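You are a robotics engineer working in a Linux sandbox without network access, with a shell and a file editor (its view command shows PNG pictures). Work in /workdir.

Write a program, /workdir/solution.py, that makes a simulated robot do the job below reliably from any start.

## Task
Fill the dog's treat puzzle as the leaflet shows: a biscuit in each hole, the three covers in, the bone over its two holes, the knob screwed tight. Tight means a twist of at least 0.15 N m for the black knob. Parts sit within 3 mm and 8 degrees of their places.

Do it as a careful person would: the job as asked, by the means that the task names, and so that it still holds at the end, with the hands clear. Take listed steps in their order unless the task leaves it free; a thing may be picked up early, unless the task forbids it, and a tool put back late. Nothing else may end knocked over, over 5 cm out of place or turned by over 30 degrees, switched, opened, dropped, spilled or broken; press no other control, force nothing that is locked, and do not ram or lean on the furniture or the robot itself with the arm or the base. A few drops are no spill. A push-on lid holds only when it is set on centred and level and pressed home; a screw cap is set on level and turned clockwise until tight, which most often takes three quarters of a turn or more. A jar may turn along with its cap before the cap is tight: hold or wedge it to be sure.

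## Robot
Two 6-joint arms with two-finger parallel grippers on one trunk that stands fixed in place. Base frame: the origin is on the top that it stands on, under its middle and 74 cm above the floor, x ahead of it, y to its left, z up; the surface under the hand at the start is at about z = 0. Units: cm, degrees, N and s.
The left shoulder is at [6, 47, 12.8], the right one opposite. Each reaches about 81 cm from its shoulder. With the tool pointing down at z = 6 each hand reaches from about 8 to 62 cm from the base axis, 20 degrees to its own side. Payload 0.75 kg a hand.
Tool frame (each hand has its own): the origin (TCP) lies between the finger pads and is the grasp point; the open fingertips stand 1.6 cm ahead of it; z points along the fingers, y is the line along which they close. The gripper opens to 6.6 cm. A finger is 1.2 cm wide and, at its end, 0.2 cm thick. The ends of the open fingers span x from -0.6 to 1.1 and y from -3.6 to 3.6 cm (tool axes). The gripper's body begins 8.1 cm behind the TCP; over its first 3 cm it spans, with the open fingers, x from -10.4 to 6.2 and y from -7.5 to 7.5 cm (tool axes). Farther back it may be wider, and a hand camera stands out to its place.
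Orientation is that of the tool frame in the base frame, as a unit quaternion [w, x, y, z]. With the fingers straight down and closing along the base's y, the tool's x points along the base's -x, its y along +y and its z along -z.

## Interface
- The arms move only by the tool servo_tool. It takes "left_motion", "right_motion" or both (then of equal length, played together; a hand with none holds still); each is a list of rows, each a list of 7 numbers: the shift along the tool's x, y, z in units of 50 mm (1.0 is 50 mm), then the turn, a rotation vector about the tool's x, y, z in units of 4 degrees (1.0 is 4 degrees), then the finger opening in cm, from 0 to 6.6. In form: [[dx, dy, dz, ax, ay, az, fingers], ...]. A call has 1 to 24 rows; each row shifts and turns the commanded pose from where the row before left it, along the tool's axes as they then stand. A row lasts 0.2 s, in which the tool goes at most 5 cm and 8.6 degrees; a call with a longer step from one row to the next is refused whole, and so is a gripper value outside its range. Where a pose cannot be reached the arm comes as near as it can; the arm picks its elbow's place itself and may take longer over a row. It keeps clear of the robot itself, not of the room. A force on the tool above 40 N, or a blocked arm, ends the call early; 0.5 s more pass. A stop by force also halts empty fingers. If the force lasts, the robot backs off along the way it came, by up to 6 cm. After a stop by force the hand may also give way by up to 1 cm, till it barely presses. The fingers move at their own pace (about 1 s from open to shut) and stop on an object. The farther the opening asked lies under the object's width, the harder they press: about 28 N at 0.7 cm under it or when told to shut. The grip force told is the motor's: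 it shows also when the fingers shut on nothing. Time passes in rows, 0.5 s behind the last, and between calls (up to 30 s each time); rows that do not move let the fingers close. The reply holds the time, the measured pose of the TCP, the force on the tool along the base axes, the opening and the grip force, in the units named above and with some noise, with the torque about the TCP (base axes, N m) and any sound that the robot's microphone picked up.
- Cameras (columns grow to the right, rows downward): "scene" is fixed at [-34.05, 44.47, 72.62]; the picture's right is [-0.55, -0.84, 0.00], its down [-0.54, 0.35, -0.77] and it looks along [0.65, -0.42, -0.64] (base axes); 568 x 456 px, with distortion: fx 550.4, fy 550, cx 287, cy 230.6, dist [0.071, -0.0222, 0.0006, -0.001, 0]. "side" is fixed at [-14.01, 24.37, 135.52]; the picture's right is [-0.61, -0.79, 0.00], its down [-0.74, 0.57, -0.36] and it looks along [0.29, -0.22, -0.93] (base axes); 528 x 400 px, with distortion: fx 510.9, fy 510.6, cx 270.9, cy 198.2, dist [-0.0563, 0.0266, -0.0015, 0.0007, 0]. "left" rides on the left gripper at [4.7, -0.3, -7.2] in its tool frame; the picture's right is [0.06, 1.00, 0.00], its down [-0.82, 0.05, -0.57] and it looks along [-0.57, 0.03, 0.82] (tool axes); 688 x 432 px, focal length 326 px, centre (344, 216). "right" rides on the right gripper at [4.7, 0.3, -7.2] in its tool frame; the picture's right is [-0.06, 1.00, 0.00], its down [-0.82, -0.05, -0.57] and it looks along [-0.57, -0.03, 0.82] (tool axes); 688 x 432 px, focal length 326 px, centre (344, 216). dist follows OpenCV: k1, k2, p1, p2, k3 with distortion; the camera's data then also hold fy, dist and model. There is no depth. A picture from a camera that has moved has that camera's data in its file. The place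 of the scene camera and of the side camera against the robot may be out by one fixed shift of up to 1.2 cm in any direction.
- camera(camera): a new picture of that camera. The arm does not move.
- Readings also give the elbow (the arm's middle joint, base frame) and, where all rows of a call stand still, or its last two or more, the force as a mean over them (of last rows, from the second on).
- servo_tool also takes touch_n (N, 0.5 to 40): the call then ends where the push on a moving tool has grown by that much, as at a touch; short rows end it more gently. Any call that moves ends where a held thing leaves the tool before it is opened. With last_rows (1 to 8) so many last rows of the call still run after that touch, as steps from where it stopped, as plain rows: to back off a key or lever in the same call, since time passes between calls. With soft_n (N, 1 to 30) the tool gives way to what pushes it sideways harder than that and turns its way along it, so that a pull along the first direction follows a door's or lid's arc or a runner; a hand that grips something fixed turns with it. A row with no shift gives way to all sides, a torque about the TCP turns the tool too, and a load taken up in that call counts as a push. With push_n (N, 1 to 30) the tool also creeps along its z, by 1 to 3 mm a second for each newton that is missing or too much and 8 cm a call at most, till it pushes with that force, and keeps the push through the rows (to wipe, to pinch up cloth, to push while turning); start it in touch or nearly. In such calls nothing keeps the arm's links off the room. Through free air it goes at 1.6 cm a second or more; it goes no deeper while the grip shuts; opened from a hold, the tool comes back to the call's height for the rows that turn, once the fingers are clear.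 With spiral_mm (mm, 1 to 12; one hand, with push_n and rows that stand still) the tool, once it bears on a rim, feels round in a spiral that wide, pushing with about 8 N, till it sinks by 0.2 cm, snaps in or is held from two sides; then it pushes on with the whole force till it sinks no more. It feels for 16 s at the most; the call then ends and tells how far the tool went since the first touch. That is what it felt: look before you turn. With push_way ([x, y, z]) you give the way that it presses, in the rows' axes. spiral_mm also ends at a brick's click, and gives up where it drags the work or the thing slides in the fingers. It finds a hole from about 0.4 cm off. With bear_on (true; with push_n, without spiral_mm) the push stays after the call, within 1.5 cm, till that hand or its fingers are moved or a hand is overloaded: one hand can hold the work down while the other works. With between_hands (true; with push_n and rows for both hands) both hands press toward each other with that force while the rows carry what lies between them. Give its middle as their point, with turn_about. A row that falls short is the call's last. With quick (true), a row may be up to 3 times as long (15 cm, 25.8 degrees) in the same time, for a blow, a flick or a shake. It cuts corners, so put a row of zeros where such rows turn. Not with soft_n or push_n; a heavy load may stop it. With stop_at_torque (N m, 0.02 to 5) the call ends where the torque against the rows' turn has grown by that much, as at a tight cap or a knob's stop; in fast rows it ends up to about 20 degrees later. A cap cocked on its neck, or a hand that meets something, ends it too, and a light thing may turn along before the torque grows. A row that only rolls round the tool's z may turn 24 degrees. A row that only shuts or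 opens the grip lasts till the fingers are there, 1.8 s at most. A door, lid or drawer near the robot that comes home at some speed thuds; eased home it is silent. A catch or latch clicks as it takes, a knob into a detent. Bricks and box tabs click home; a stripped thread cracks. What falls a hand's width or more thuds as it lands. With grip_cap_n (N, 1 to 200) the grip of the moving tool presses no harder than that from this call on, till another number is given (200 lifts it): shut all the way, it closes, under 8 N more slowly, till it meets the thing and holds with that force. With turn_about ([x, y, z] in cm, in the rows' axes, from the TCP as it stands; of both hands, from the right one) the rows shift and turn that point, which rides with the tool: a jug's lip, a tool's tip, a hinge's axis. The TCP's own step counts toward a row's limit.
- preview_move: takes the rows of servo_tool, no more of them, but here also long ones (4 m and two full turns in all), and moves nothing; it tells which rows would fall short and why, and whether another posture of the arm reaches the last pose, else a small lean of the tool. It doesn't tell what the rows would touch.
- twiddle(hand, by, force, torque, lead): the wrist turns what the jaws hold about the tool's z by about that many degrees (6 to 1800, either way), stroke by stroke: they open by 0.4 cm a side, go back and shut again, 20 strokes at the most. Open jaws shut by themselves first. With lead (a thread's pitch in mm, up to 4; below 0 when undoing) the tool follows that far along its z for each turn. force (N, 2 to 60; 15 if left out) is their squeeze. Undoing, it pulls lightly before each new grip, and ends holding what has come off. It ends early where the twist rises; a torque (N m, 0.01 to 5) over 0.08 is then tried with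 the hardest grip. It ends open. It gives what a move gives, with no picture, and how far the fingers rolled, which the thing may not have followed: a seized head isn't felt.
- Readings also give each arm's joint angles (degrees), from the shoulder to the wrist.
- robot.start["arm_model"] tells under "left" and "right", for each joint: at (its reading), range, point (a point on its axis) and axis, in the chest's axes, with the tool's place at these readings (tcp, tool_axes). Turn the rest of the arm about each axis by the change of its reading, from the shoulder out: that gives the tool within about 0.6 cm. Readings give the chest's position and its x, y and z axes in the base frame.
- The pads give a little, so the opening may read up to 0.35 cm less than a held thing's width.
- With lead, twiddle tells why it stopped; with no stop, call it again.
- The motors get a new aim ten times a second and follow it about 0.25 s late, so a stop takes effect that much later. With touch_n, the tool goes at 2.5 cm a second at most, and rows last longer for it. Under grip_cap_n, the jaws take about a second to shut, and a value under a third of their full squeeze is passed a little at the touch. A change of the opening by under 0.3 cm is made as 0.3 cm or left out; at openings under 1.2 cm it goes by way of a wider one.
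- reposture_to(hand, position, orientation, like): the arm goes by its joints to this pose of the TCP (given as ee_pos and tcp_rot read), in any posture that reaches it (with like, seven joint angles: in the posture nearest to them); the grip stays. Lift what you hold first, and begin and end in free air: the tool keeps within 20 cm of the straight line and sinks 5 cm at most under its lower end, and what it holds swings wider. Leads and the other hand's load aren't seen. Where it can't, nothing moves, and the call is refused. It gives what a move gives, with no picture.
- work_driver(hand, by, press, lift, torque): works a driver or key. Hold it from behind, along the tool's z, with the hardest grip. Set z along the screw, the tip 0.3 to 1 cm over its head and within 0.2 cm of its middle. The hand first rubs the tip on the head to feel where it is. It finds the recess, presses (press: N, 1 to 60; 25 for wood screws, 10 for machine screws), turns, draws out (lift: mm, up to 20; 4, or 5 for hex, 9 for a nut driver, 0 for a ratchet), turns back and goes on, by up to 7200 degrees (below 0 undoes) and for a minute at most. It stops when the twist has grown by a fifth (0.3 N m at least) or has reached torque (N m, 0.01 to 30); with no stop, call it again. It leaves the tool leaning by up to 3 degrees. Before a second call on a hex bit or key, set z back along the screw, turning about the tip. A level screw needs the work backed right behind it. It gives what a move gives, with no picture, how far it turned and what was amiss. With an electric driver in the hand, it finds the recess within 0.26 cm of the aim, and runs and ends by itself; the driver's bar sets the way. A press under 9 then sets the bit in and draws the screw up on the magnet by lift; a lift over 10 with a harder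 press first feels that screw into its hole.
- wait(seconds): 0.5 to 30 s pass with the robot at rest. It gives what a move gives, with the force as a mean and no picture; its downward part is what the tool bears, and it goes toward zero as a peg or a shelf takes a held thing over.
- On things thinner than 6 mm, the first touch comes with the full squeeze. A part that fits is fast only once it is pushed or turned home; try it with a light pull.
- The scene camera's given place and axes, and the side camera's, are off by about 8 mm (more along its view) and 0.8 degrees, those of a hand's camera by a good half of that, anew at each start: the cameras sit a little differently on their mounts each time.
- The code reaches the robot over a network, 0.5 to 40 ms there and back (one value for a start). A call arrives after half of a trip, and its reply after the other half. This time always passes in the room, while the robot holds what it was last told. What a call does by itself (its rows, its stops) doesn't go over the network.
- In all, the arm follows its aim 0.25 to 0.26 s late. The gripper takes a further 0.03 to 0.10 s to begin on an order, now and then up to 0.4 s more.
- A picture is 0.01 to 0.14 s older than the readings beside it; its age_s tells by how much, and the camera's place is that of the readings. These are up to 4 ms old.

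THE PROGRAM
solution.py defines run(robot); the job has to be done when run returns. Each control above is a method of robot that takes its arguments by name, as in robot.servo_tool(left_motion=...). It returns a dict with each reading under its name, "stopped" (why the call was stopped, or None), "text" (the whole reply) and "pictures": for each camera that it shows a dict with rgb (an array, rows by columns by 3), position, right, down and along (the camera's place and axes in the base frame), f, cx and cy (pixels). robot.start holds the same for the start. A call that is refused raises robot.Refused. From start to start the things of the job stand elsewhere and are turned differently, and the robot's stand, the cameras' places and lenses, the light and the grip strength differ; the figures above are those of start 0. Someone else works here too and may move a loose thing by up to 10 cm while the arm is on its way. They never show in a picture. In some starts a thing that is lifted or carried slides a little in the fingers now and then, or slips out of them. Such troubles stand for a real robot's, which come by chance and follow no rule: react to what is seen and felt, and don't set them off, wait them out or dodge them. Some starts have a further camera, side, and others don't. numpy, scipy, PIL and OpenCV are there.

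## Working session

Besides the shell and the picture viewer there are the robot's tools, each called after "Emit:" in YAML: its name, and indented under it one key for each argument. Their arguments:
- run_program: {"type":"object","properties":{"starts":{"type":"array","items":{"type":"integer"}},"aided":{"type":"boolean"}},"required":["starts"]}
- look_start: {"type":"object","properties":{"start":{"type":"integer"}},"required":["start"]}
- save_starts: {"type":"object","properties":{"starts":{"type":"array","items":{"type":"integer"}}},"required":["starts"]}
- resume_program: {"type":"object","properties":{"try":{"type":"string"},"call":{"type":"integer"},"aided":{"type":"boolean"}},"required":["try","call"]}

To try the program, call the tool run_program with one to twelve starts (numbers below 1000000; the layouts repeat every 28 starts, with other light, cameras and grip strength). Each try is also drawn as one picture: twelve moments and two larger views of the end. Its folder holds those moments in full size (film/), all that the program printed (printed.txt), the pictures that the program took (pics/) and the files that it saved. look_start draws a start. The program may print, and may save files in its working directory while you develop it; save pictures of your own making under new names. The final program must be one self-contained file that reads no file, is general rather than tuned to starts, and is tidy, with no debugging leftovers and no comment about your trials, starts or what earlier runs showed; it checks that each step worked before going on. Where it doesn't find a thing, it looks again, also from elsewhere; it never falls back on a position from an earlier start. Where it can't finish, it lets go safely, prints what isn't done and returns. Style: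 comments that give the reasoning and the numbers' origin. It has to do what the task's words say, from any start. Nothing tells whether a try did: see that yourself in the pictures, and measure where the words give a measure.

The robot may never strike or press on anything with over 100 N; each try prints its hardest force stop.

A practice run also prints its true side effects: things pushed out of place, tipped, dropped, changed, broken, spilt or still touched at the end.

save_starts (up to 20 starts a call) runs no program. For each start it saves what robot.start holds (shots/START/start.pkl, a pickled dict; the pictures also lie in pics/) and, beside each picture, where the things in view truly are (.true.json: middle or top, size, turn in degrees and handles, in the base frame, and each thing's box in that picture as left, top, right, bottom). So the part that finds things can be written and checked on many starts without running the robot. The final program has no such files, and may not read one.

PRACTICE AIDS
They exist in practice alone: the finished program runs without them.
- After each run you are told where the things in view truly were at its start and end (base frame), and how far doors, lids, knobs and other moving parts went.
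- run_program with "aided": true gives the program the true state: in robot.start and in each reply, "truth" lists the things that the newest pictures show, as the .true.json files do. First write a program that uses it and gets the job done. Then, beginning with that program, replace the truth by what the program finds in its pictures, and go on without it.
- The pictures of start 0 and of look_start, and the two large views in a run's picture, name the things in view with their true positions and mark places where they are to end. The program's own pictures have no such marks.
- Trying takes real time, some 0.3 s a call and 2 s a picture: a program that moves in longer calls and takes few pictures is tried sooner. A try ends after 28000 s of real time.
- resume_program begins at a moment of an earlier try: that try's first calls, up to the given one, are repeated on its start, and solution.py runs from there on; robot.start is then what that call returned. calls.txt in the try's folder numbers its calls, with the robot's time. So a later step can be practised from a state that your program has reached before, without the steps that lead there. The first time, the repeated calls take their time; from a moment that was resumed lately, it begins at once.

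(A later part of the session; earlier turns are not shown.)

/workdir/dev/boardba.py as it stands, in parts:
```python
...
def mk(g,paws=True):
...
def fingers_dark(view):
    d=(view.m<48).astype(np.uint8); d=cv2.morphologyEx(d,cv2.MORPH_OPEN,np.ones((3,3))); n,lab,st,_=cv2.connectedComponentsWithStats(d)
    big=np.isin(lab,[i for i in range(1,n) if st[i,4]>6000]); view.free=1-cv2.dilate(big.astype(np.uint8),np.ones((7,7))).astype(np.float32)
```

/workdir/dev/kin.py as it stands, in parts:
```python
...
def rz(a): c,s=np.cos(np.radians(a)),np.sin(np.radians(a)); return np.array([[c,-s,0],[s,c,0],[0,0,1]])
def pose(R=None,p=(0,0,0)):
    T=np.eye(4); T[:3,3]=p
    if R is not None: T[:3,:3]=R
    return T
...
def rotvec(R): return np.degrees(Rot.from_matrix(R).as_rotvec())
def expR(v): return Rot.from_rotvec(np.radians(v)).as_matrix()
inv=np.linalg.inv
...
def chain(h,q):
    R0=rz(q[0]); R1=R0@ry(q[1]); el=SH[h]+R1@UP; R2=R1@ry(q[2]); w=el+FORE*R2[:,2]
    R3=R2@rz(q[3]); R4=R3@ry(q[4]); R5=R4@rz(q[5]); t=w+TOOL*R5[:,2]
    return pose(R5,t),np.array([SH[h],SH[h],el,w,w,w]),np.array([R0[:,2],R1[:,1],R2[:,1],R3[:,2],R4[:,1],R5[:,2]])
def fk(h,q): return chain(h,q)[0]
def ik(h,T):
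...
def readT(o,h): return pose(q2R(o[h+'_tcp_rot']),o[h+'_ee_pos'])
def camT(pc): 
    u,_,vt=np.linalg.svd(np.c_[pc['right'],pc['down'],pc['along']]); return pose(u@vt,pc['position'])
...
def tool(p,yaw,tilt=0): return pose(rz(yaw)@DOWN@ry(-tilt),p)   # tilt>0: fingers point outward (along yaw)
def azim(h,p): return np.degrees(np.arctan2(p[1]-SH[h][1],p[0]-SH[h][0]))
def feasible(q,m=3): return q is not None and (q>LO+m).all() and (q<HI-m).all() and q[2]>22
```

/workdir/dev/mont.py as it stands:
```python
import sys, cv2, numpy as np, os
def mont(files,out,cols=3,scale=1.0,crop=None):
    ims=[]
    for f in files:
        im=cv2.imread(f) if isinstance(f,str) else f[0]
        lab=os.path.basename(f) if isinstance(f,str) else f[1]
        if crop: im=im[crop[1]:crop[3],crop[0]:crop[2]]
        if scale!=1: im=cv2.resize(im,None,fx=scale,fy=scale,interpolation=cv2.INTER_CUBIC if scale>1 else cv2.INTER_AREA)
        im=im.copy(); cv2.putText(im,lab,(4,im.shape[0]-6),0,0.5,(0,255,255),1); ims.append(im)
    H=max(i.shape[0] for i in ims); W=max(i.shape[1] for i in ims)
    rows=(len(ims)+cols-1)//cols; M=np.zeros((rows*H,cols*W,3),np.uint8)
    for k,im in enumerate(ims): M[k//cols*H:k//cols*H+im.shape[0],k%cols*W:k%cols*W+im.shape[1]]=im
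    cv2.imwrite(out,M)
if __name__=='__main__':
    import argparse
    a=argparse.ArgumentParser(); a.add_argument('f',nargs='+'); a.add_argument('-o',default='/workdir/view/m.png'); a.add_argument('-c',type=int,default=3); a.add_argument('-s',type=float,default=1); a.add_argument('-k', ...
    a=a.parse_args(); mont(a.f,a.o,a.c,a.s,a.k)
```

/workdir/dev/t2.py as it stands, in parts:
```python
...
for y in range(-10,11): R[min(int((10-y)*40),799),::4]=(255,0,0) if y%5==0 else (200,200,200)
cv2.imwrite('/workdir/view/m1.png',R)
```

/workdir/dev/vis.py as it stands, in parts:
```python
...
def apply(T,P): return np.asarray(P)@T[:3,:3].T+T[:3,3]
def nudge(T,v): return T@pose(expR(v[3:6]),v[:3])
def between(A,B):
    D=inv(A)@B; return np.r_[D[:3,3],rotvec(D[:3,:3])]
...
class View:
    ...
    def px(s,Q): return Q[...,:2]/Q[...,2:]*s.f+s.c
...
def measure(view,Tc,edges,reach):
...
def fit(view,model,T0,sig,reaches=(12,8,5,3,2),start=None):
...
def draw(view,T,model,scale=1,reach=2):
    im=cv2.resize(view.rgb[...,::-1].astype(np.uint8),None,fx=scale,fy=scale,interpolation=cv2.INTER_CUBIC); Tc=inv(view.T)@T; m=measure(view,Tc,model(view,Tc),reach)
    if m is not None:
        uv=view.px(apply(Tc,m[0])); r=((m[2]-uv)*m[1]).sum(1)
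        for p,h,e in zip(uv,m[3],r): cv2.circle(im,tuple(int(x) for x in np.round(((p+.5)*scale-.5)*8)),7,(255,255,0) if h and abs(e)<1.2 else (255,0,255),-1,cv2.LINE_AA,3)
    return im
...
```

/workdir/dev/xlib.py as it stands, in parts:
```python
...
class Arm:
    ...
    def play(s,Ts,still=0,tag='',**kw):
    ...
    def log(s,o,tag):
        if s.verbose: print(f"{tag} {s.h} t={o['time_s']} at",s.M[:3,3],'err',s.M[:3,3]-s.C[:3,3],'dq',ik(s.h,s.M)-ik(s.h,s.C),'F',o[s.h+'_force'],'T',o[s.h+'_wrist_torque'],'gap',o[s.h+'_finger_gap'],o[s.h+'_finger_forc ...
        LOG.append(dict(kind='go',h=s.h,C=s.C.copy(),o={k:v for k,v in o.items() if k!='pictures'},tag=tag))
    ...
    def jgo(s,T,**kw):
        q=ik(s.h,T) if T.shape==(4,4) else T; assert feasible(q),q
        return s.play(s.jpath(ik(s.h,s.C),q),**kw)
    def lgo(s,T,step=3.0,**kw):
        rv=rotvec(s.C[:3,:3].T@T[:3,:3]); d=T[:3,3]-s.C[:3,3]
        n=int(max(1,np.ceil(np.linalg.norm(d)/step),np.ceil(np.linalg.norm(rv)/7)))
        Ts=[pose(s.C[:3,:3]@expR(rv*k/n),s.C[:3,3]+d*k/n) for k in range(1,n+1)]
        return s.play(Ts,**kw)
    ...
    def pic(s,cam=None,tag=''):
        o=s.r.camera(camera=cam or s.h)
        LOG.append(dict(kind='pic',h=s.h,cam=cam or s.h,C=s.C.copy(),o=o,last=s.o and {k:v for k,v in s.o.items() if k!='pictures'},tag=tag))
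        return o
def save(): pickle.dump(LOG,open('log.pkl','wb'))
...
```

```bash
cd /workdir/dev
cat > t4.py <<'E'
from boardba import *
import pickle
G=pickle.load(open('G.pkl','rb')); G.update(ta=2.08,tb=3.03); model=mk(G)
data=[d for d in pickle.load(open('bfit0.pkl','rb')) if d['score']>.5]
out=[]
for s in (0,1,2,10,13,15):
    L=pickle.load(open(f'/workdir/runs/005_start{s}/log.pkl','rb'))
    for d in data:
        if d['s']!=s: continue
        e=L[d['k']]; pc=e['o']['pictures'][d['h']]; v=View(pc,np.eye(4)); fingers_dark(v); r=fit(v,model,d['Tc'],[3,3,3,8,8,8],(5,3,2,2))
        prev=[x for x in L[:d['k']] if x['kind']=='go' and x['h']==d['h']][-2]
        out.append(dict(s=s,h=d['h'],Tc=r['T'],H=r['H'],score=r['score'],B=d['B'],cam=camT(pc),M=readT(e['last'],d['h']),C=e['C'],tag=e['tag'],Mprev=readT(prev['o'],d['h'])))
pickle.dump(out,open('bfit1.pkl','wb')); print(np.percentile([o['score'] for o in out],[0,1,5,50]))
E
python3 t4.py; cat > t5.py <<'E'
from vis import *
import pickle
from scipy.optimize import least_squares
D=[d for d in pickle.load(open('bfit1.pkl','rb')) if d['score']>.8]
def grav(h,q):
    T,P,A=chain(h,q); g=np.array([0,0,-9.81e-2])
    ms=[(0.8,(P[1]+P[2])/2,1),(0.7,(P[2]+P[3])/2,2),(0.15,P[3]+4*T[:3,2],4),(0.65,P[3]+10*T[:3,2]-1.0*T[:3,0],5)]
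    return np.array([sum(np.cross(c-P[j],m*g)@A[j] for m,c,k in ms if k>=j) for j in range(6)]) 
for mode in ('off','off+grav','off+grav+play'):
  print(mode)
  for s in (0,1,2,10,13,15):
    for h in ('left','right'):
        ds=[d for d in D if d['s']==s and d['h']==h]
        X0=inv(ds[0]['M'])@ds[0]['cam']; X0=nudge(X0,np.median([between(X0,inv(d['M'])@d['cam']) for d in ds],0))
        qs=[ik(h,d['cam']@inv(X0)) for d in ds]; ta=[grav(h,q) for q in qs]; sg=[np.sign(q-ik(h,d['Mprev'])) for q,d in zip(qs,ds)]
        def res(x,raw=False):
            B=ds[0]['B']@pose(rz(x[14]),[x[12],x[13],0]); X=X0@pose(expR(x[9:12]),x[6:9]); r=[]
            for d,q,t,g in zip(ds,qs,ta,sg):
                qq=q+x[:6]+('grav' in mode)*x[15:21]*t+('play' in mode)*x[21:27]*g
                Tt=fk(h,qq); Tm=B@inv(d['Tc'])@inv(X); r.append(np.r_[Tm[:3,3]-Tt[:3,3],rotvec(Tm[:3,:3]@Tt[:3,:3].T)])
            r=np.array(r)
            if raw: return r
            return np.r_[(r/[.05,.05,.05,.15,.15,.15]).ravel(),x[:6]/5,x[6:9]/.3,x[9:12]/.4,x[12:14]/.04,x[14]/.3,x[15:21]/2,x[21:27]/1]
        o=least_squares(res,np.zeros(27),loss='soft_l1'); x=o.x
        print(s,h[0],'rms',np.sqrt((res(x,True)**2).mean(0)),'off',x[:6],'X',x[6:12] if mode=='off' else '', x[15:21] if 'grav' in mode else '',x[21:27] if 'play' in mode else '')
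E
python3 t5.py
```

```text
[0.84 0.86 0.88 0.95]
off
0 l rms [0.03 0.02 0.04 0.03 0.05 0.04] off [-1.12  0.3   0.31  2.93 -0.91  0.73] X [-0.13 -0.1  -0.01  0.01  0.11  0.11]  
0 r rms [0.02 0.02 0.03 0.03 0.03 0.04] off [-0.39  0.05  0.33  1.05 -0.4   1.55] X [-0.09 -0.28  0.76 -0.14 -0.28 -0.14]  
1 l rms [0.03 0.02 0.02 0.04 0.05 0.03] off [-0.07 -0.04  0.37  1.41 -0.08 -1.62] X [ 0.27  0.35 -0.27  0.11  0.61  0.21]  
1 r rms [0.02 0.02 0.04 0.04 0.04 0.05] off [-0.08 -0.03  0.03 -0.8   0.67 -1.62] X [-0.23 -0.3   2.07 -0.37  0.21  0.16]  
2 l rms [0.08 0.14 0.29 0.5  0.25 0.06] off [-1.17  0.71 -0.08  4.66  0.56 -0.73] X [-0.36 -0.08  1.22  0.32  0.3   0.23]  
2 r rms [0.02 0.02 0.02 0.02 0.04 0.03] off [ 0.17 -0.09  0.33 -0.37 -0.23 -0.76] X [ 0.33  0.08 -0.22  0.47 -0.2  -0.19]  
10 l rms [0.02 0.02 0.01 0.04 0.04 0.02] off [-1.03 -0.02  0.06  1.03 -2.   -2.88] X [-0.02  0.02 -0.46  0.05  0.63  0.26]  
10 r rms [0.03 0.04 0.02 0.07 0.05 0.03] off [-0.05 -0.13 -0.04  2.55 -2.93  2.45] X [ 0.28 -0.38 -0.04 -0.1  -0.31 -0.22]  
13 l rms [0.03 0.04 0.06 0.11 0.06 0.05] off [ 1.42  0.1   0.24 -3.66  0.44 -0.3 ] X [ 0.11  0.11  0.33  0.46  0.03 -0.  ]  
13 r rms [0.02 0.03 0.02 0.08 0.05 0.06] off [-1.08 -0.19  0.42  2.84  0.14 -0.37] X [ 0.21 -0.04  0.3   0.07 -0.03 -0.06]  
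15 l rms [0.03 0.02 0.03 0.04 0.04 0.05] off [-0.71  0.59 -0.1   3.86  1.03 -1.02] X [ 0.13 -0.32 -0.03  0.07 -0.19 -0.16]  
15 r rms [0.02 0.03 0.02 0.03 0.03 0.02] off [ 0.91 -0.05  0.1   0.04 -2.15 -2.86] X [-0.11 -0.08  0.34  0.17  0.15  0.1 ]  
off+grav
0 l rms [0.03 0.02 0.03 0.03 0.06 0.04] off [-1.15  0.71  0.82  2.94 -0.91  0.69] X  [-0.   -0.04 -0.18  0.22  0.14 -0.  ] 
0 r rms [0.02 0.02 0.02 0.04 0.03 0.04] off [-0.39  0.27  1.16  1.06 -0.42  1.54] X  [-0.   -0.03 -0.24  0.34  0.13 -0.03] 
1 l rms [0.03 0.02 0.02 0.05 0.05 0.02] off [-0.07  0.02 -0.39  1.41 -0.02 -1.61] X  [-0.   -0.01  0.2   0.33  0.24  0.02] 
1 r rms [0.02 0.02 0.03 0.04 0.04 0.05] off [-0.07  0.3   1.53 -0.79  0.64 -1.64] X  [ 0.   -0.04 -0.45  0.2   0.26  0.04] 
2 l rms [0.07 0.14 0.29 0.5  0.25 0.06] off [-1.2   1.16 -0.69  4.67  0.57 -0.75] X  [-0.   -0.04  0.11 -0.18  0.22 -0.03] 
2 r rms [0.02 0.02 0.02 0.03 0.04 0.03] off [ 0.17 -0.09 -0.29 -0.38 -0.2  -0.76] X  [0.   0.   0.18 0.38 0.04 0.02] 
10 l rms [0.02 0.02 0.01 0.05 0.04 0.02] off [-1.04 -0.3   0.23  1.04 -1.93 -2.92] X  [ 0.    0.03 -0.05  0.43  0.47  0.01] 
10 r rms [0.03 0.04 0.02 0.09 0.05 0.04] off [-0.03 -0.27  0.52  2.57 -2.85  2.46] X  [ 0.    0.01 -0.16  0.63  0.35  0.04] 
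13 l rms [0.03 0.04 0.05 0.1  0.06 0.05] off [ 1.43 -0.18 -1.78 -3.65  0.54 -0.34] X  [-0.    0.04  0.56 -0.01  0.07 -0.02] 
13 r rms [0.02 0.03 0.02 0.08 0.04 0.06] off [-1.08 -0.28  0.01  2.85  0.24 -0.36] X  [-0.    0.01  0.11  0.53  0.53  0.02] 
15 l rms [0.02 0.02 0.02 0.05 0.05 0.05] off [-0.73  0.78 -1.31  3.86  1.07 -1.02] X  [-0.   -0.02  0.32  0.02  0.14 -0.04] 
15 r rms [0.02 0.03 0.01 0.04 0.04 0.01] off [ 0.86 -0.54  1.04  0.04 -2.06 -2.83] X  [ 0.    0.03 -0.23  0.71  0.72  0.  ] 
off+grav+play
0 l rms [0.03 0.02 0.03 0.03 0.05 0.04] off [-1.14  0.7   0.75  2.94 -0.92  0.7 ] X  [-0.   -0.04 -0.16  0.25  0.13 -0.  ] [ 0.   -0.   -0.    0.01  0.01  0.  ]
0 r rms [0.02 0.02 0.02 0.04 0.03 0.04] off [-0.39  0.27  0.98  1.05 -0.44  1.56] X  [-0.   -0.03 -0.18  0.38  0.05 -0.04] [ 0.    0.   -0.01  0.01  0.01 -0.02]
1 l rms [0.02 0.01 0.02 0.05 0.05 0.02] off [-0.07  0.02 -0.46  1.41 -0.02 -1.57] X  [ 0.   -0.    0.22  0.51  0.23  0.02] [-0.02 -0.    0.    0.01  0.   -0.02]
1 r rms [0.02 0.02 0.03 0.04 0.04 0.05] off [-0.07  0.27  1.42 -0.79  0.64 -1.64] X  [-0.   -0.04 -0.41  0.14  0.22  0.04] [-0.   -0.    0.01 -0.01  0.01  0.01]
2 l rms [0.07 0.14 0.29 0.5  0.25 0.06] off [-1.19  1.16 -0.82  4.67  0.52 -0.75] X  [ 0.   -0.04  0.17 -0.07  0.26 -0.03] [-0.   -0.   -0.02 -0.    0.03  0.02]
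2 r rms [0.02 0.02 0.02 0.03 0.04 0.03] off [ 0.17 -0.11 -0.42 -0.38 -0.2  -0.76] X  [0.   0.   0.22 0.39 0.01 0.02] [ 0.   -0.01 -0.    0.   -0.    0.  ]
10 l rms [0.02 0.02 0.01 0.05 0.04 0.02] off [-1.04 -0.29  0.12  1.03 -1.94 -2.89] X  [ 0.    0.03 -0.01  0.48  0.39  0.01] [-0.   -0.   -0.01 -0.    0.01 -0.01]
10 r rms [0.03 0.04 0.02 0.09 0.05 0.04] off [-0.01 -0.28  0.9   2.57 -2.9   2.44] X  [ 0.    0.   -0.24  0.64  0.35  0.03] [ 0.01 -0.   -0.02  0.01  0.    0.02]
13 l rms [0.03 0.04 0.05 0.08 0.05 0.05] off [ 1.43 -0.19 -2.35 -3.65  0.51 -0.32] X  [ 0.    0.04  0.75 -0.06  0.02 -0.02] [ 0.01 -0.02 -0.06  0.   -0.01  0.02]
13 r rms [0.02 0.03 0.02 0.07 0.05 0.06] off [-1.09 -0.29 -0.    2.85  0.22 -0.39] X  [0.   0.01 0.12 0.56 0.54 0.02] [-0.   -0.01 -0.02 -0.01 -0.    0.01]
15 l rms [0.02 0.02 0.02 0.05 0.05 0.05] off [-0.73  0.78 -1.38  3.86  1.07 -1.01] X  [-0.   -0.01  0.34  0.08  0.13 -0.04] [-0.01 -0.01 -0.    0.01  0.   -0.01]
15 r rms [0.02 0.03 0.01 0.04 0.04 0.01] off [ 0.85 -0.56  1.12  0.04 -2.06 -2.82] X  [-0.    0.03 -0.24  0.71  0.75  0.  ] [ 0.01 -0.   -0.02 -0.01 -0.01  0.01]
```

```bash
cd /workdir/dev
cat > t6.py <<'E'
from vis import *
import pickle
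from scipy.optimize import least_squares
from mont import mont
D=[d for d in pickle.load(open('bfit1.pkl','rb')) if d['score']>.8]
XS={}
for s in (0,1,2,10,13,15):
    for h in ('left','right'):
        ds=[d for d in D if d['s']==s and d['h']==h]
        X0=inv(ds[0]['M'])@ds[0]['cam']; X0=nudge(X0,np.median([between(X0,inv(d['M'])@d['cam']) for d in ds],0))
        qs=[ik(h,d['cam']@inv(X0)) for d in ds]
        def res(x,raw=False):
            B=ds[0]['B']@pose(rz(x[14]),[x[12],x[13],0]); X=X0@pose(expR(x[9:12]),x[6:9]); r=[]
            for d,q in zip(ds,qs):
                Tt=fk(h,q+x[:6]); Tm=B@inv(d['Tc'])@inv(X); r.append(np.r_[Tm[:3,3]-Tt[:3,3],rotvec(Tm[:3,:3]@Tt[:3,:3].T)])
            r=np.array(r)
            if raw: return r
            return np.r_[(r/[.05,.05,.05,.15,.15,.15]).ravel(),x[:6]/5,x[6:9]/1,x[9:12]/.4,x[12:14]/.04,x[14]/.3]
        x=least_squares(res,np.zeros(15),loss='cauchy').x; XS[s,h]=(X0,X0@pose(expR(x[9:12]),x[6:9]),x[:6])
        r=res(x,True); bad=np.flatnonzero(abs(r).max(1)>.3)
        if len(bad): print(s,h,[(i,ds[i]['tag'],r[i],qs[i]) for i in bad])
        print(s,h,'given',X0[:3,3],'true',XS[s,h][1][:3,3])
pickle.dump(XS,open('XS.pkl','wb'))
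def lines(p,g):
    A=np.array([p[0],g/2+p[1],p[2]]); B=np.array([p[3],g/2+p[4],p[5]]); E=np.array([p[6],g/2+p[7],-3.]); A2=np.array([p[0],g/2+p[8],p[9]]); O=np.array([p[10],g/2+p[11],-1.5])
    out=[]
    for sg in (1,-1):
        for k,(a,b,n) in enumerate(((O,A2,14),(A,B,8),(B,E,14))):
            t=np.linspace(.12,.88,n)[:,None]; m=np.array([1,sg,1]); out.append(('dark',(a+(b-a)*t)*m,np.tile((b-a)*m*sg,(n,1)),len(out)))
    return out
p=np.array([.6,0,1.6,-.6,0,1.6,-1.5,.1,.2,1.6,1.3,2.0])
pics=[]
for s in (0,1,2,10,13,15):
    for e in pickle.load(open(f'/workdir/runs/005_start{s}/log.pkl','rb')):
        if e['kind']=='pic' and e['tag']=='fingers' and e['last'][e['h']+'_finger_gap']>1.5: pics.append((View(e['o']['pictures'][e['h']],XS[s,e['h']][1].copy()),e['last'][e['h']+'_finger_gap'],(s,e['h'])))
keys=list(XS); roll=np.zeros(12)
for reach in (25,18,12,8,5,3,2,2):
    ms=[]
    for v,g,key in pics:
        Tc=inv(pose(rz(roll[keys.index(key)]))@v.T); P,n,uv,hit,idx,tag=measure(v,Tc,lines(p,g),reach); ms.append((n[hit],uv[hit],np.array([0,14,22,36,50,58])[tag[hit]]+idx[hit]))
    def res(x):
        r=[]
        for (v,g,key),(n,uv,i) in zip(pics,ms):
            P=np.vstack([l[1] for l in lines(x[:12],g)])[i]; r.append(((uv-v.px(apply(inv(pose(rz(x[12+keys.index(key)]))@v.T),P)))*n).sum(1))
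        return np.r_[np.concatenate(r),(x[:12]-p)*3,x[12:]*2]
    o=least_squares(res,np.r_[p,roll],loss='cauchy',f_scale=reach/3); p=o.x[:12]; roll=o.x[12:]; print(reach,p,np.median(abs(o.fun)),len(o.fun))
print(roll)
mont([(draw(v,pose(rz(-roll[keys.index(k)])),lambda *a:lines(p,g)),str(k)) for v,g,k in pics[6:12]],'/workdir/view/m1.png',3,crop=(100,100,600,400))
E
python3 t6.py
```

```text
0 left given [ 4.83 -0.25 -7.18] true [ 4.92 -0.38 -7.1 ]
0 right given [ 4.81  0.3  -7.12] true [ 4.61  0.2  -6.32]
1 left given [ 4.67 -0.34 -7.19] true [ 4.55 -0.07 -7.62]
1 right given [ 4.76  0.22 -7.12] true [ 3.83 -0.07 -5.23]
2 left [(np.int64(12), 'board', array([-0.33,  0.7 , -1.33,  2.33,  1.13,  0.21]), array([-66.48,  55.93,  18.87,   0.29, 105.79,  10.72])), (np.int64(13), 'board', array([ 0.09, -0.21,  0.57, -0.96, -0.49,  0.01]), array([-61.31,  47.01,  35.14,   0.28,  98.58,  20.34]))]
2 left given [ 4.69 -0.39 -7.17] true [ 4.03 -0.72 -6.1 ]
2 right given [ 4.72  0.23 -7.1 ] true [ 4.76  0.56 -7.33]
10 left given [ 4.81 -0.34 -7.18] true [ 5.05 -0.38 -7.6 ]
10 right given [ 4.81  0.3  -7.13] true [ 5.11  0.59 -6.96]
13 left [(np.int64(25), 'hyst-1', array([-0.03,  0.14, -0.2 ,  0.41,  0.16,  0.05]), array([-69.16,  19.94,  79.43,   0.45,  71.45,   0.03]))]
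13 left given [ 4.66 -0.34 -7.18] true [ 4.39 -0.21 -7.  ]
13 right given [ 4.73  0.23 -7.11] true [ 4.57  0.44 -6.83]
15 left given [ 4.77 -0.4  -7.2 ] true [ 5.06 -0.28 -7.05]
15 right given [ 4.8   0.21 -7.11] true [ 4.67  0.09 -6.83]
25 [-2.33 -0.02  2.   -0.37  0.06  1.48 -1.88  0.46 -3.77 13.39  1.45  1.53] 1.2368535373166158 2613
18 [-1.87  1.19  4.09 -0.73  0.15  0.4  -1.94  0.49 -4.09 13.3   1.36  2.04] 1.1037756997934034 1368
12 [-1.2   0.95  5.33 -0.73  0.16  0.39 -1.93  0.49 -4.28 11.96  1.27  2.23] 0.99923220469755 1796
8 [-1.32  4.13 33.41 -0.81  0.18  0.24 -1.89  0.48 -4.01 12.06  1.29  2.15] 1.0079699973097695 1829
5 [-1.09  4.32 33.39 -0.34  0.06  1.59 -1.93  0.49 -4.17 11.83  1.23  2.28] 0.9822287158638633 1389
3 [-1.06  4.28 33.4  -0.44  0.09  1.3  -1.95  0.49 -4.17 11.86  1.16  2.41] 0.8121572975006823 1327
2 [-1.05  4.35 33.39 -0.43  0.1   1.36 -2.01  0.51 -4.21 11.82  1.1   2.56] 0.6840459094822781 1296
2 [-1.02  4.36 33.4  -0.43  0.1   1.35 -2.02  0.51 -4.27 11.76  1.06  2.68] 0.6527662750862357 1319
[ 2.33  0.83 -0.97 -1.3  -1.35 -1.37 -1.17 -0.2  -0.94 -0.92 -2.74 -2.3 ]
```

View /workdir/view/m1.png

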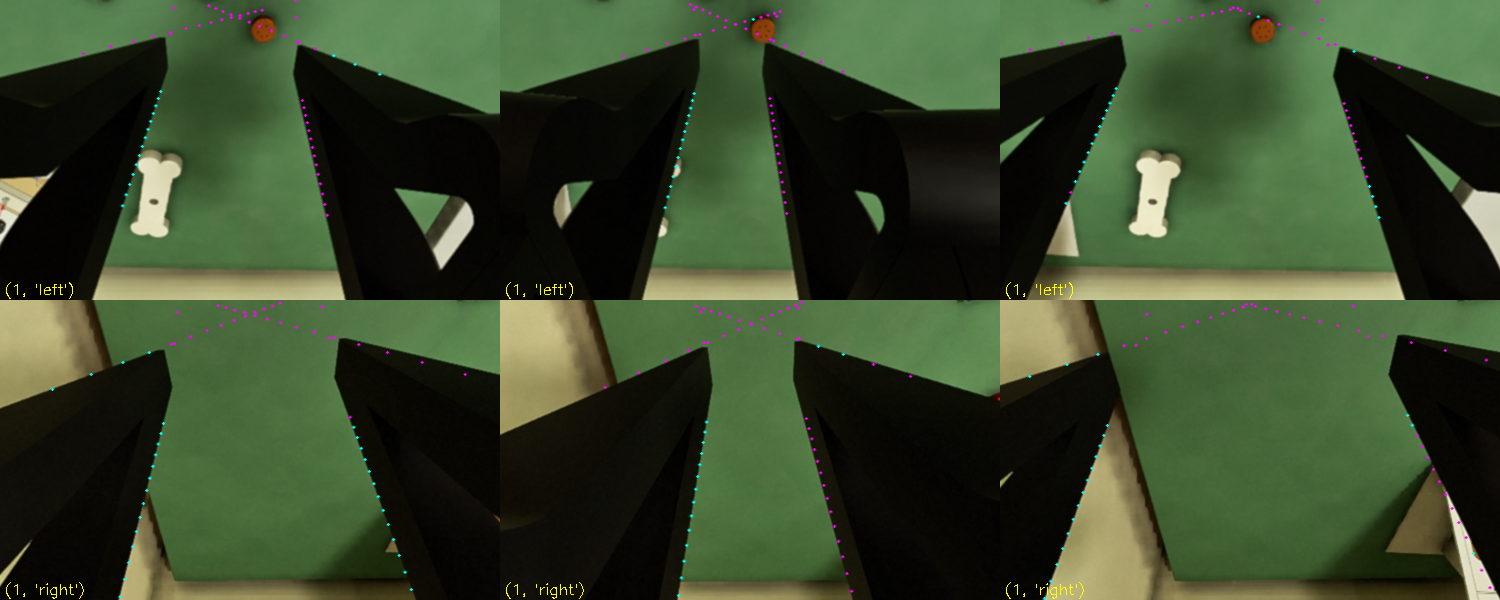

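```bash
cd /workdir/dev; cat > t7.py <<'E'
from vis import *
import pickle
from scipy.optimize import least_squares
from mont import mont
XS=pickle.load(open('XS.pkl','rb'))
def lines(p,g):
    A=np.array([p[0],g/2+p[1],p[2]]); B=np.array([p[3],g/2+p[1],p[2]]); E=np.array([p[4],g/2+p[5],-3.]); A2=np.array([p[0],g/2+p[6],p[2]]); O=np.array([p[7],g/2+p[8],-1.])
    out=[]
    for sg in (1,-1):
        for k,(a,b,n) in enumerate(((O,A2,14),(A,B,8),(B,E,14))):
            t=np.linspace(.15,.85,n)[:,None]; m=np.array([1,sg,1]); out.append(('dark',(a+(b-a)*t)*m,np.tile((b-a)*m*sg,(n,1)),len(out)))
    return out
p=np.array([.6,0,1.6,-.6,-1.8,.3,.2,1.2,1.4])
pics=[]
for s in (0,1,2,10,13,15):
    for e in pickle.load(open(f'/workdir/runs/005_start{s}/log.pkl','rb')):
        if e['kind']=='pic' and e['tag']=='fingers' and e['last'][e['h']+'_finger_gap']>1.5: pics.append((View(e['o']['pictures'][e['h']],XS[s,e['h']][1].copy()),e['last'][e['h']+'_finger_gap'],(s,e['h'])))
keys=list(XS); dx=np.zeros((12,6))
def corr(d): return pose(expR(d[3:]),d[:3])
for reach in (20,16,12,8,5,3,2,2):
    ms=[]
    for v,g,key in pics:
        Tc=inv(corr(dx[keys.index(key)])@v.T); P,n,uv,hit,idx,tag=measure(v,Tc,lines(p,g),reach); ms.append((n[hit],uv[hit],np.array([0,14,22,36,50,58])[tag[hit]]+idx[hit]))
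    def res(x):
        r=[]; d=x[9:].reshape(12,6)
        for (v,g,key),(n,uv,i) in zip(pics,ms):
            P=np.vstack([l[1] for l in lines(x[:9],g)])[i]; r.append(((uv-v.px(apply(inv(corr(d[keys.index(key)])@v.T),P)))*n).sum(1))
        return np.r_[np.concatenate(r),(x[:9]-p)*3,(d/[.3,.3,.3,.5,.5,1]).ravel(),d.mean(0)*[300,300,300,100,100,10]]
    o=least_squares(res,np.r_[p,dx.ravel()],loss='soft_l1',f_scale=reach/4,max_nfev=6); p=o.x[:9]; dx=o.x[9:].reshape(12,6); print(reach,p,np.median(abs(o.fun)),len(o.fun))
print(dx)
mont([(draw(v,inv(corr(dx[keys.index(k)])),lambda *a:lines(p,g)),str(k)) for v,g,k in pics[6:12]],'/workdir/view/m1.png',3,crop=(100,100,600,400))
E
python3 t7.py
```

```text
20 [ 0.75  0.03  1.77 -0.39 -1.78  0.44  0.27  1.31  1.45] 0.5352160848716285 2679
16 [ 0.79 -0.    1.8  -0.19 -1.9   0.48  0.25  1.38  1.41] 0.22164168127875156 2679
12 [ 0.8  -0.01  1.79 -0.17 -1.92  0.49  0.25  1.39  1.37] 0.1244659412637341 2679
8 [ 0.81 -0.01  1.79 -0.17 -1.91  0.48  0.21  1.39  1.39] 0.11104913462271059 2678
5 [ 0.82 -0.01  1.79 -0.17 -1.91  0.48  0.2   1.39  1.4 ] 0.10602679209816493 2677
3 [ 0.82 -0.01  1.79 -0.17 -1.9   0.48  0.19  1.38  1.4 ] 0.10498467968736154 2675
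2 [ 0.82 -0.01  1.79 -0.17 -1.9   0.48  0.18  1.38  1.41] 0.10468450149661795 2674
2 [ 0.82 -0.01  1.79 -0.17 -1.9   0.48  0.18  1.38  1.41] 0.10419628430125867 2674
[[-0.07 -0.06  0.01 -0.08 -0.02  0.25]
 [-0.05 -0.02 -0.06  0.07 -0.03  0.41]
 [ 0.09  0.08  0.05 -0.28 -0.09  0.13]
 [ 0.    0.06 -0.    0.27 -0.04  0.25]
 [ 0.07  0.08  0.06 -0.11 -0.01 -0.22]
 [ 0.04  0.05 -0.03  0.12 -0.01 -0.31]
 [-0.07  0.04 -0.08 -0.17 -0.01 -0.01]
 [-0.05 -0.02 -0.05  0.14  0.13 -0.17]
 [ 0.09  0.06  0.06 -0.16 -0.01 -0.45]
 [ 0.01  0.05  0.05  0.21  0.05  0.36]
 [-0.02  0.11  0.06 -0.15  0.05 -0.23]
 [-0.05  0.06 -0.05  0.15 -0.01 -0.38]]
```

```bash
cd /workdir
cat > solution.py <<'E'
import sys
sys.path.insert(0,'/workdir/dev')
from xlib import *
XS=pickle.load(open('/workdir/dev/XS.pkl','rb'))
def run(robot):
    sys.stdout=open('out.txt','w')
    A={h:Arm(robot,h) for h in ('left','right')}
    def rq(h,T): return ik(h,T)-XS[0,h][2]
    park={h:tool([26,s*42,24],0) for h,s in (('left',1),('right',-1))}
    for h in A: A[h].jgo(park[h])
    a=A['left']; h='left'
    T=tool([30,6,14],azim(h,[30,6])); q=ik(h,T); a.jgo(q-2); a.jgo(q)
    for i in range(6): a.play([],still=4,tag='creep')
    for d in [.1]*8+[-.1]*24+[.1]*24+[-.1]*16:
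        q=q+d; a.jgo(q,tag='tri')
    for i in range(6): a.play([],still=4,tag='creep')
    def views(h,p,name,L):
        a=A[h]; p=np.array(p,float); first=True
        for dyaw,tilt,back,z in L:
            yaw=azim(h,p)+dyaw; pos=p-back*rz(yaw)[:,0]; pos[2]=z
            if not feasible(ik(h,tool(pos,yaw,tilt))): print('skip',name,dyaw,tilt); continue
            if first: a.jgo(rq(h,tool([*pos[:2],14],yaw,tilt))); first=False
            a.jgo(rq(h,tool(pos,yaw,tilt)),still=3); a.pic(tag=name)
        C=a.C.copy(); C[2,3]=14; a.lgo(C)
    L=[(0,0,0,7),(0,0,5,4),(0,25,7,4),(50,0,3,6),(-50,0,3,6),(0,-15,0,8)]
    views('left',[32.6+4.9,2.9-1.04,0],'stud',[(0,15,4,10),(0,25,5,10),(-40,10,4,10),(40,10,5,10),(20,15,8,9)])
    views('left',[31.6,25.9,0],'bone',[(0,0,0,12),(40,0,0,6),(40,0,6,6),(-50,0,3,7),(-50,25,7,5),(100,0,2,8)])
    views('left',[18,32,0],'biscuit',[(0,0,0,5),(0,0,0,3),(0,0,5,3),(40,15,5,3),(-50,0,3,4)])
    a.jgo(park['left'])
    views('right',[27.4,-31.3,0],'triangle',L)
    views('right',[17.7,-19,0],'square',L)
    views('right',[43.7,-20.1,0],'round',[(0,0,0,7),(0,0,5,4),(0,25,7,4),(50,0,3,6),(90,0,3,6)])
    views('right',[12.5,2.5,0],'knob',[(-20,0,0,7),(-20,0,5,4),(-10,25,6,4),(-10,35,7,3.5)])
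    save()
E
```

```text
(no output)
```

Emit:
run_program:
  starts: [0]
  aided: true

```text
start 0: the program ran to its end; ended at 188 s after 178 calls; force stops 0; side effects: none; picture: runs/006_start0/film.png
truly, at the start (base frame, cm): treat puzzle board middle [32.6, 2.9, 3.2], turned -102.0 degrees; round dog biscuit middle [52.0, 29.5, 0.8], turned -111.0 degrees; round dog biscuit middle [13.4, 14.2, 0.8], turned -65.0 degrees; round dog biscuit middle [18.0, 32.0, 0.8], turned 168.0 degrees; round dog biscuit middle [44.4, 29.8, 0.8], turned 33.0 degrees; round dog biscuit middle [10.6, 27.5, 0.8], turned -10.0 degrees; round cover middle [43.7, -20.1, 1.7], turned 164.0 degrees; square cover middle [17.7, -19.0, 1.7], turned -106.0 degrees; triangle cover middle [27.4, -31.3, 1.7], turned 42.0 degrees; wooden bone middle [31.6, 25.9, 0.8], turned 176.0 degrees; black knob middle [12.5, 2.5, 1.1], turned 104.0 degrees; leaflet middle [61.4, -9.7, 13.3], turned -81.0 degrees
truly, at the end (base frame, cm): treat puzzle board middle [26.7, 6.0, 3.2], turned -104.0 degrees; round dog biscuit middle [52.0, 29.5, 0.8], turned -111.0 degrees; round dog biscuit middle [13.4, 14.2, 0.8], turned -65.0 degrees; round dog biscuit middle [18.0, 32.0, 0.8], turned 168.0 degrees; round dog biscuit middle [44.4, 29.8, 0.8], turned 33.0 degrees; round dog biscuit middle [10.6, 27.5, 0.8], turned -10.0 degrees; round cover middle [43.7, -20.1, 1.7], turned 164.0 degrees; square cover middle [17.7, -19.0, 1.7], turned -106.0 degrees; triangle cover middle [27.4, -31.3, 1.7], turned 42.0 degrees; wooden bone middle [31.6, 25.9, 0.8], turned 176.0 degrees; black knob middle [12.5, 2.5, 1.1], turned 104.0 degrees
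```

```bash
cd /workdir/dev; python3 - <<'E'
import pickle
from kin import *
from mont import mont
L=pickle.load(open('../runs/006_start0/log.pkl','rb'))
prev=None
for i,e in enumerate(L):
    b=[t for t in e['o']['truth'] if 'board' in t['name']]
    c=b[0]['centre'] if b else None
    if c!=prev: print(i,e['kind'],e['tag'],e['h'],c,e['C'][:3,3]); prev=c
print('max |F|',max((np.linalg.norm(e['o'][e['h']+'_force']).round(1),i) for i,e in enumerate(L) if e['kind']=='go'))
import matplotlib
E
python3 - <<'E'
import pickle,cv2
from kin import *
from mont import mont
L=pickle.load(open('../runs/006_start0/log.pkl','rb'))
T=[e for e in L if e['tag'] in('tri','creep')]
q0=ik('left',T[0]['C'])
for i,e in enumerate(T):
    if i<6 or i%2==0 or i>=78: print(e['tag'],round(e['o']['time_s'],1),(ik('left',e['C'])-q0)[0].round(1),ik('left',readT(e['o'],'left'))-q0,np.array(e['o']['left_ee_pos']))
P=[e for e in L if e['kind']=='pic']
mont([(e['o']['pictures'][e['h']]['rgb'][:,:,::-1],f"{i} {e['tag']}") for i,e in enumerate(P)],'../view/m1.png',7,0.6,crop=(150,0,550,330))
E
```

```text
0 go  left [32.6, 2.9, 3.2] [26. 42. 24.]
89 go  left [26.9, 5.9, 3.2] [35.19  5.22 10.37]
91 go  left [26.6, 6.1, 3.2] [34.77  6.11 10.32]
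174 go  right [26.7, 6.0, 3.2] [10.26 -3.98  3.7 ]
max |F| (np.float64(18.1), 170)
creep 10.8 0.0 [-0.26 -0.41 -0.59  0.05  0.23 -0.18] [29.9   5.77 14.65]
creep 12.2 0.0 [-0.25 -0.44 -0.48  0.05  0.16 -0.17] [29.9   5.79 14.62]
creep 13.5 0.0 [-0.26 -0.44 -0.43  0.15  0.16 -0.19] [29.91  5.82 14.59]
creep 14.8 0.0 [-0.25 -0.44 -0.38  0.15  0.1  -0.18] [29.92  5.83 14.56]
creep 16.1 0.0 [-0.22 -0.38 -0.43  0.09  0.2  -0.14] [29.92  5.84 14.54]
creep 17.4 0.0 [-0.24 -0.39 -0.34  0.09  0.12 -0.16] [29.9   5.84 14.5 ]
tri 18.1 0.1 [-0.23 -0.24 -0.42  0.23  0.26 -0.01] [29.94  5.88 14.42]
tri 19.6 0.3 [-0.04 -0.28  0.06  0.47  0.09 -0.01] [30.08  6.12 14.2 ]
tri 21.0 0.5 [0.22 0.18 0.08 0.68 0.64 0.38] [30.23  6.43 13.81]
tri 22.4 0.7 [0.32 0.33 0.32 0.77 0.58 0.47] [30.29  6.55 13.57]
tri 23.9 0.7 [0.46 0.51 0.36 0.9  0.82 0.59] [30.38  6.72 13.4 ]
tri 25.3 0.5 [0.46 0.55 0.36 0.76 0.57 0.61] [30.38  6.62 13.37]
tri 26.7 0.3 [0.51 0.52 0.41 0.73 0.13 0.65] [30.47  6.52 13.36]
tri 28.2 0.1 [0.45 0.52 0.23 0.16 0.13 0.1 ] [30.3   6.33 13.45]
tri 29.7 -0.1 [ 0.18  0.53  0.02  0.14 -0.34 -0.16] [30.23  6.   13.55]
tri 31.2 -0.3 [-0.18  0.5  -0.09 -0.03  0.1  -0.4 ] [29.87  5.91 13.63]
tri 32.7 -0.5 [-0.21  0.41 -0.19 -0.2  -0.33 -0.51] [29.89  5.7  13.76]
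tri 34.2 -0.7 [-0.56  0.29 -0.42 -0.32 -0.46 -0.68] [29.67  5.42 13.98]
tri 35.6 -0.9 [-0.7   0.11 -0.59 -0.6  -0.54 -0.95] [29.53  5.23 14.22]
tri 37.1 -1.1 [-0.99 -0.2  -0.88 -0.79 -0.72 -1.16] [29.35  4.93 14.64]
tri 38.6 -1.3 [-1.07 -0.27 -1.04 -0.87 -0.81 -1.13] [29.31  4.8  14.78]
tri 40.0 -1.5 [-1.25 -0.66 -1.15 -1.1  -1.26 -1.38] [29.2   4.53 15.18]
tri 41.5 -1.5 [-1.27 -0.66 -1.28 -1.14 -1.29 -1.4 ] [29.2   4.46 15.25]
tri 42.9 -1.3 [-1.31 -0.7  -1.27 -1.07 -1.35 -1.45] [29.2   4.44 15.28]
tri 44.4 -1.1 [-1.23 -0.79 -1.14 -1.04 -1.24 -1.28] [29.22  4.56 15.28]
tri 45.8 -0.9 [-1.17 -0.65 -1.13 -0.85 -0.61 -1.24] [29.22  4.81 15.14]
tri 47.2 -0.7 [-0.92 -0.74 -0.99 -0.82 -0.49 -0.9 ] [29.36  5.   15.14]
tri 48.6 -0.5 [-0.88 -0.73 -0.86 -0.43 -0.4  -0.74] [29.47  5.16 15.06]
tri 50.1 -0.3 [-0.68 -0.76 -0.68 -0.25 -0.17 -0.57] [29.59  5.4  14.99]
tri 51.5 -0.1 [-0.55 -0.63 -0.64 -0.07  0.03 -0.45] [29.7   5.56 14.86]
tri 53.0 0.1 [-0.15 -0.31 -0.4   0.07  0.35 -0.07] [29.93  5.92 14.46]
tri 54.5 0.3 [ 0.   -0.05 -0.45  0.26  0.51  0.06] [30.08  6.04 14.27]
tri 55.9 0.5 [ 0.3   0.05 -0.36  0.55  0.75  0.33] [30.32  6.32 14.15]
tri 57.4 0.7 [ 0.51  0.5  -0.19  0.7   1.26  0.61] [30.39  6.64 13.69]
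tri 58.8 0.7 [ 0.52  0.59 -0.09  0.74  1.23  0.52] [30.4   6.68 13.57]
tri 60.2 0.5 [0.57 0.53 0.06 0.59 1.18 0.68] [30.36  6.71 13.54]
tri 61.6 0.3 [ 0.51  0.62 -0.13  0.56  0.87  0.63] [30.41  6.52 13.56]
tri 63.1 0.1 [ 0.33  0.56 -0.09  0.51  0.74  0.46] [30.28  6.41 13.59]
tri 64.5 -0.1 [ 0.14  0.54 -0.16  0.17  0.25  0.31] [30.15  6.1  13.64]
tri 66.0 -0.3 [ 0.12  0.46 -0.31 -0.21 -0.01  0.13] [30.09  5.89 13.78]
tri 67.4 -0.5 [-0.18  0.5  -0.77 -0.42  0.3  -0.2 ] [29.86  5.66 13.99]
tri 68.9 -0.7 [-0.41  0.15 -0.9  -0.46 -0.04 -0.52] [29.76  5.41 14.35]
creep 71.0 -0.8 [-0.52  0.06 -0.96 -0.6  -0.12 -0.68] [29.66  5.3  14.45]
creep 72.3 -0.8 [-0.55  0.03 -1.   -0.6  -0.04 -0.7 ] [29.64  5.3  14.5 ]
creep 73.6 -0.8 [-0.58 -0.02 -1.   -0.54 -0.1  -0.84] [29.64  5.28 14.54]
creep 74.9 -0.8 [-0.54  0.01 -1.13 -0.64 -0.05 -0.63] [29.66  5.25 14.59]
creep 76.2 -0.8 [-0.55  0.01 -1.21 -0.64  0.03 -0.65] [29.65  5.24 14.63]
creep 77.5 -0.8 [-0.55 -0.08 -1.13 -0.69 -0.12 -0.64] [29.65  5.22 14.66]Traceback (most recent call last):
  File "<stdin>", line 11, in <module>
ModuleNotFoundError: No module named 'matplotlib'
```

View /workdir/view/m1.png

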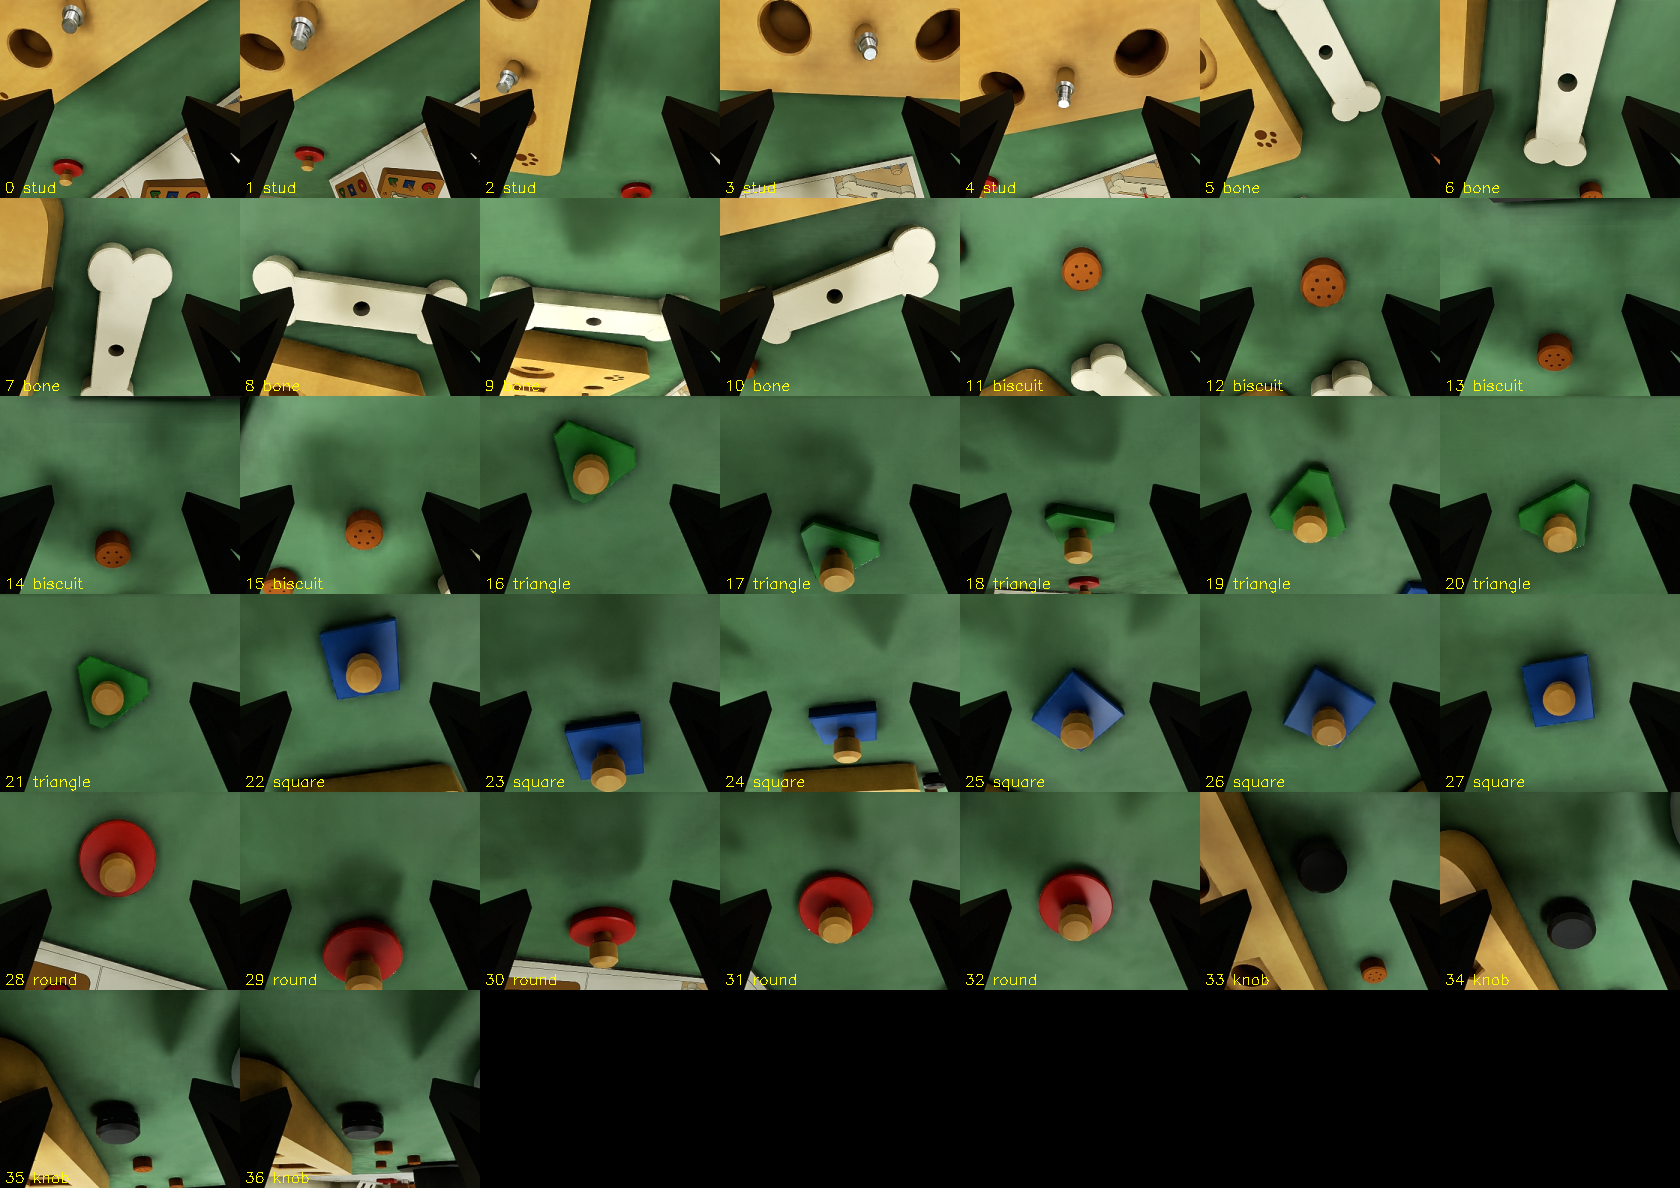

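```bash
cd /workdir/dev
python3 - <<'E'
import pickle,cv2
from kin import *
from mont import mont
L=pickle.load(open('../runs/006_start0/log.pkl','rb'))
P=[e for e in L if e['kind']=='pic']
def c(i,x,y,g=.6,w=130,s=4): 
    im=P[i]['o']['pictures'][P[i]['h']]['rgb'][y-w//2:y+w//2,x-w//2:x+w//2,::-1]; return (cv2.resize((255*(im/255.)**g).astype(np.uint8),None,fx=s,fy=s,interpolation=cv2.INTER_CUBIC),str(i))
mont([c(36,355,218,.45),c(34,368,222,.45),c(24,358,232),c(4,325,140,1),c(7,370,125,1,173,3),c(12,355,145)],'../view/m1.png',3)
E
```

```text
(no output)
```

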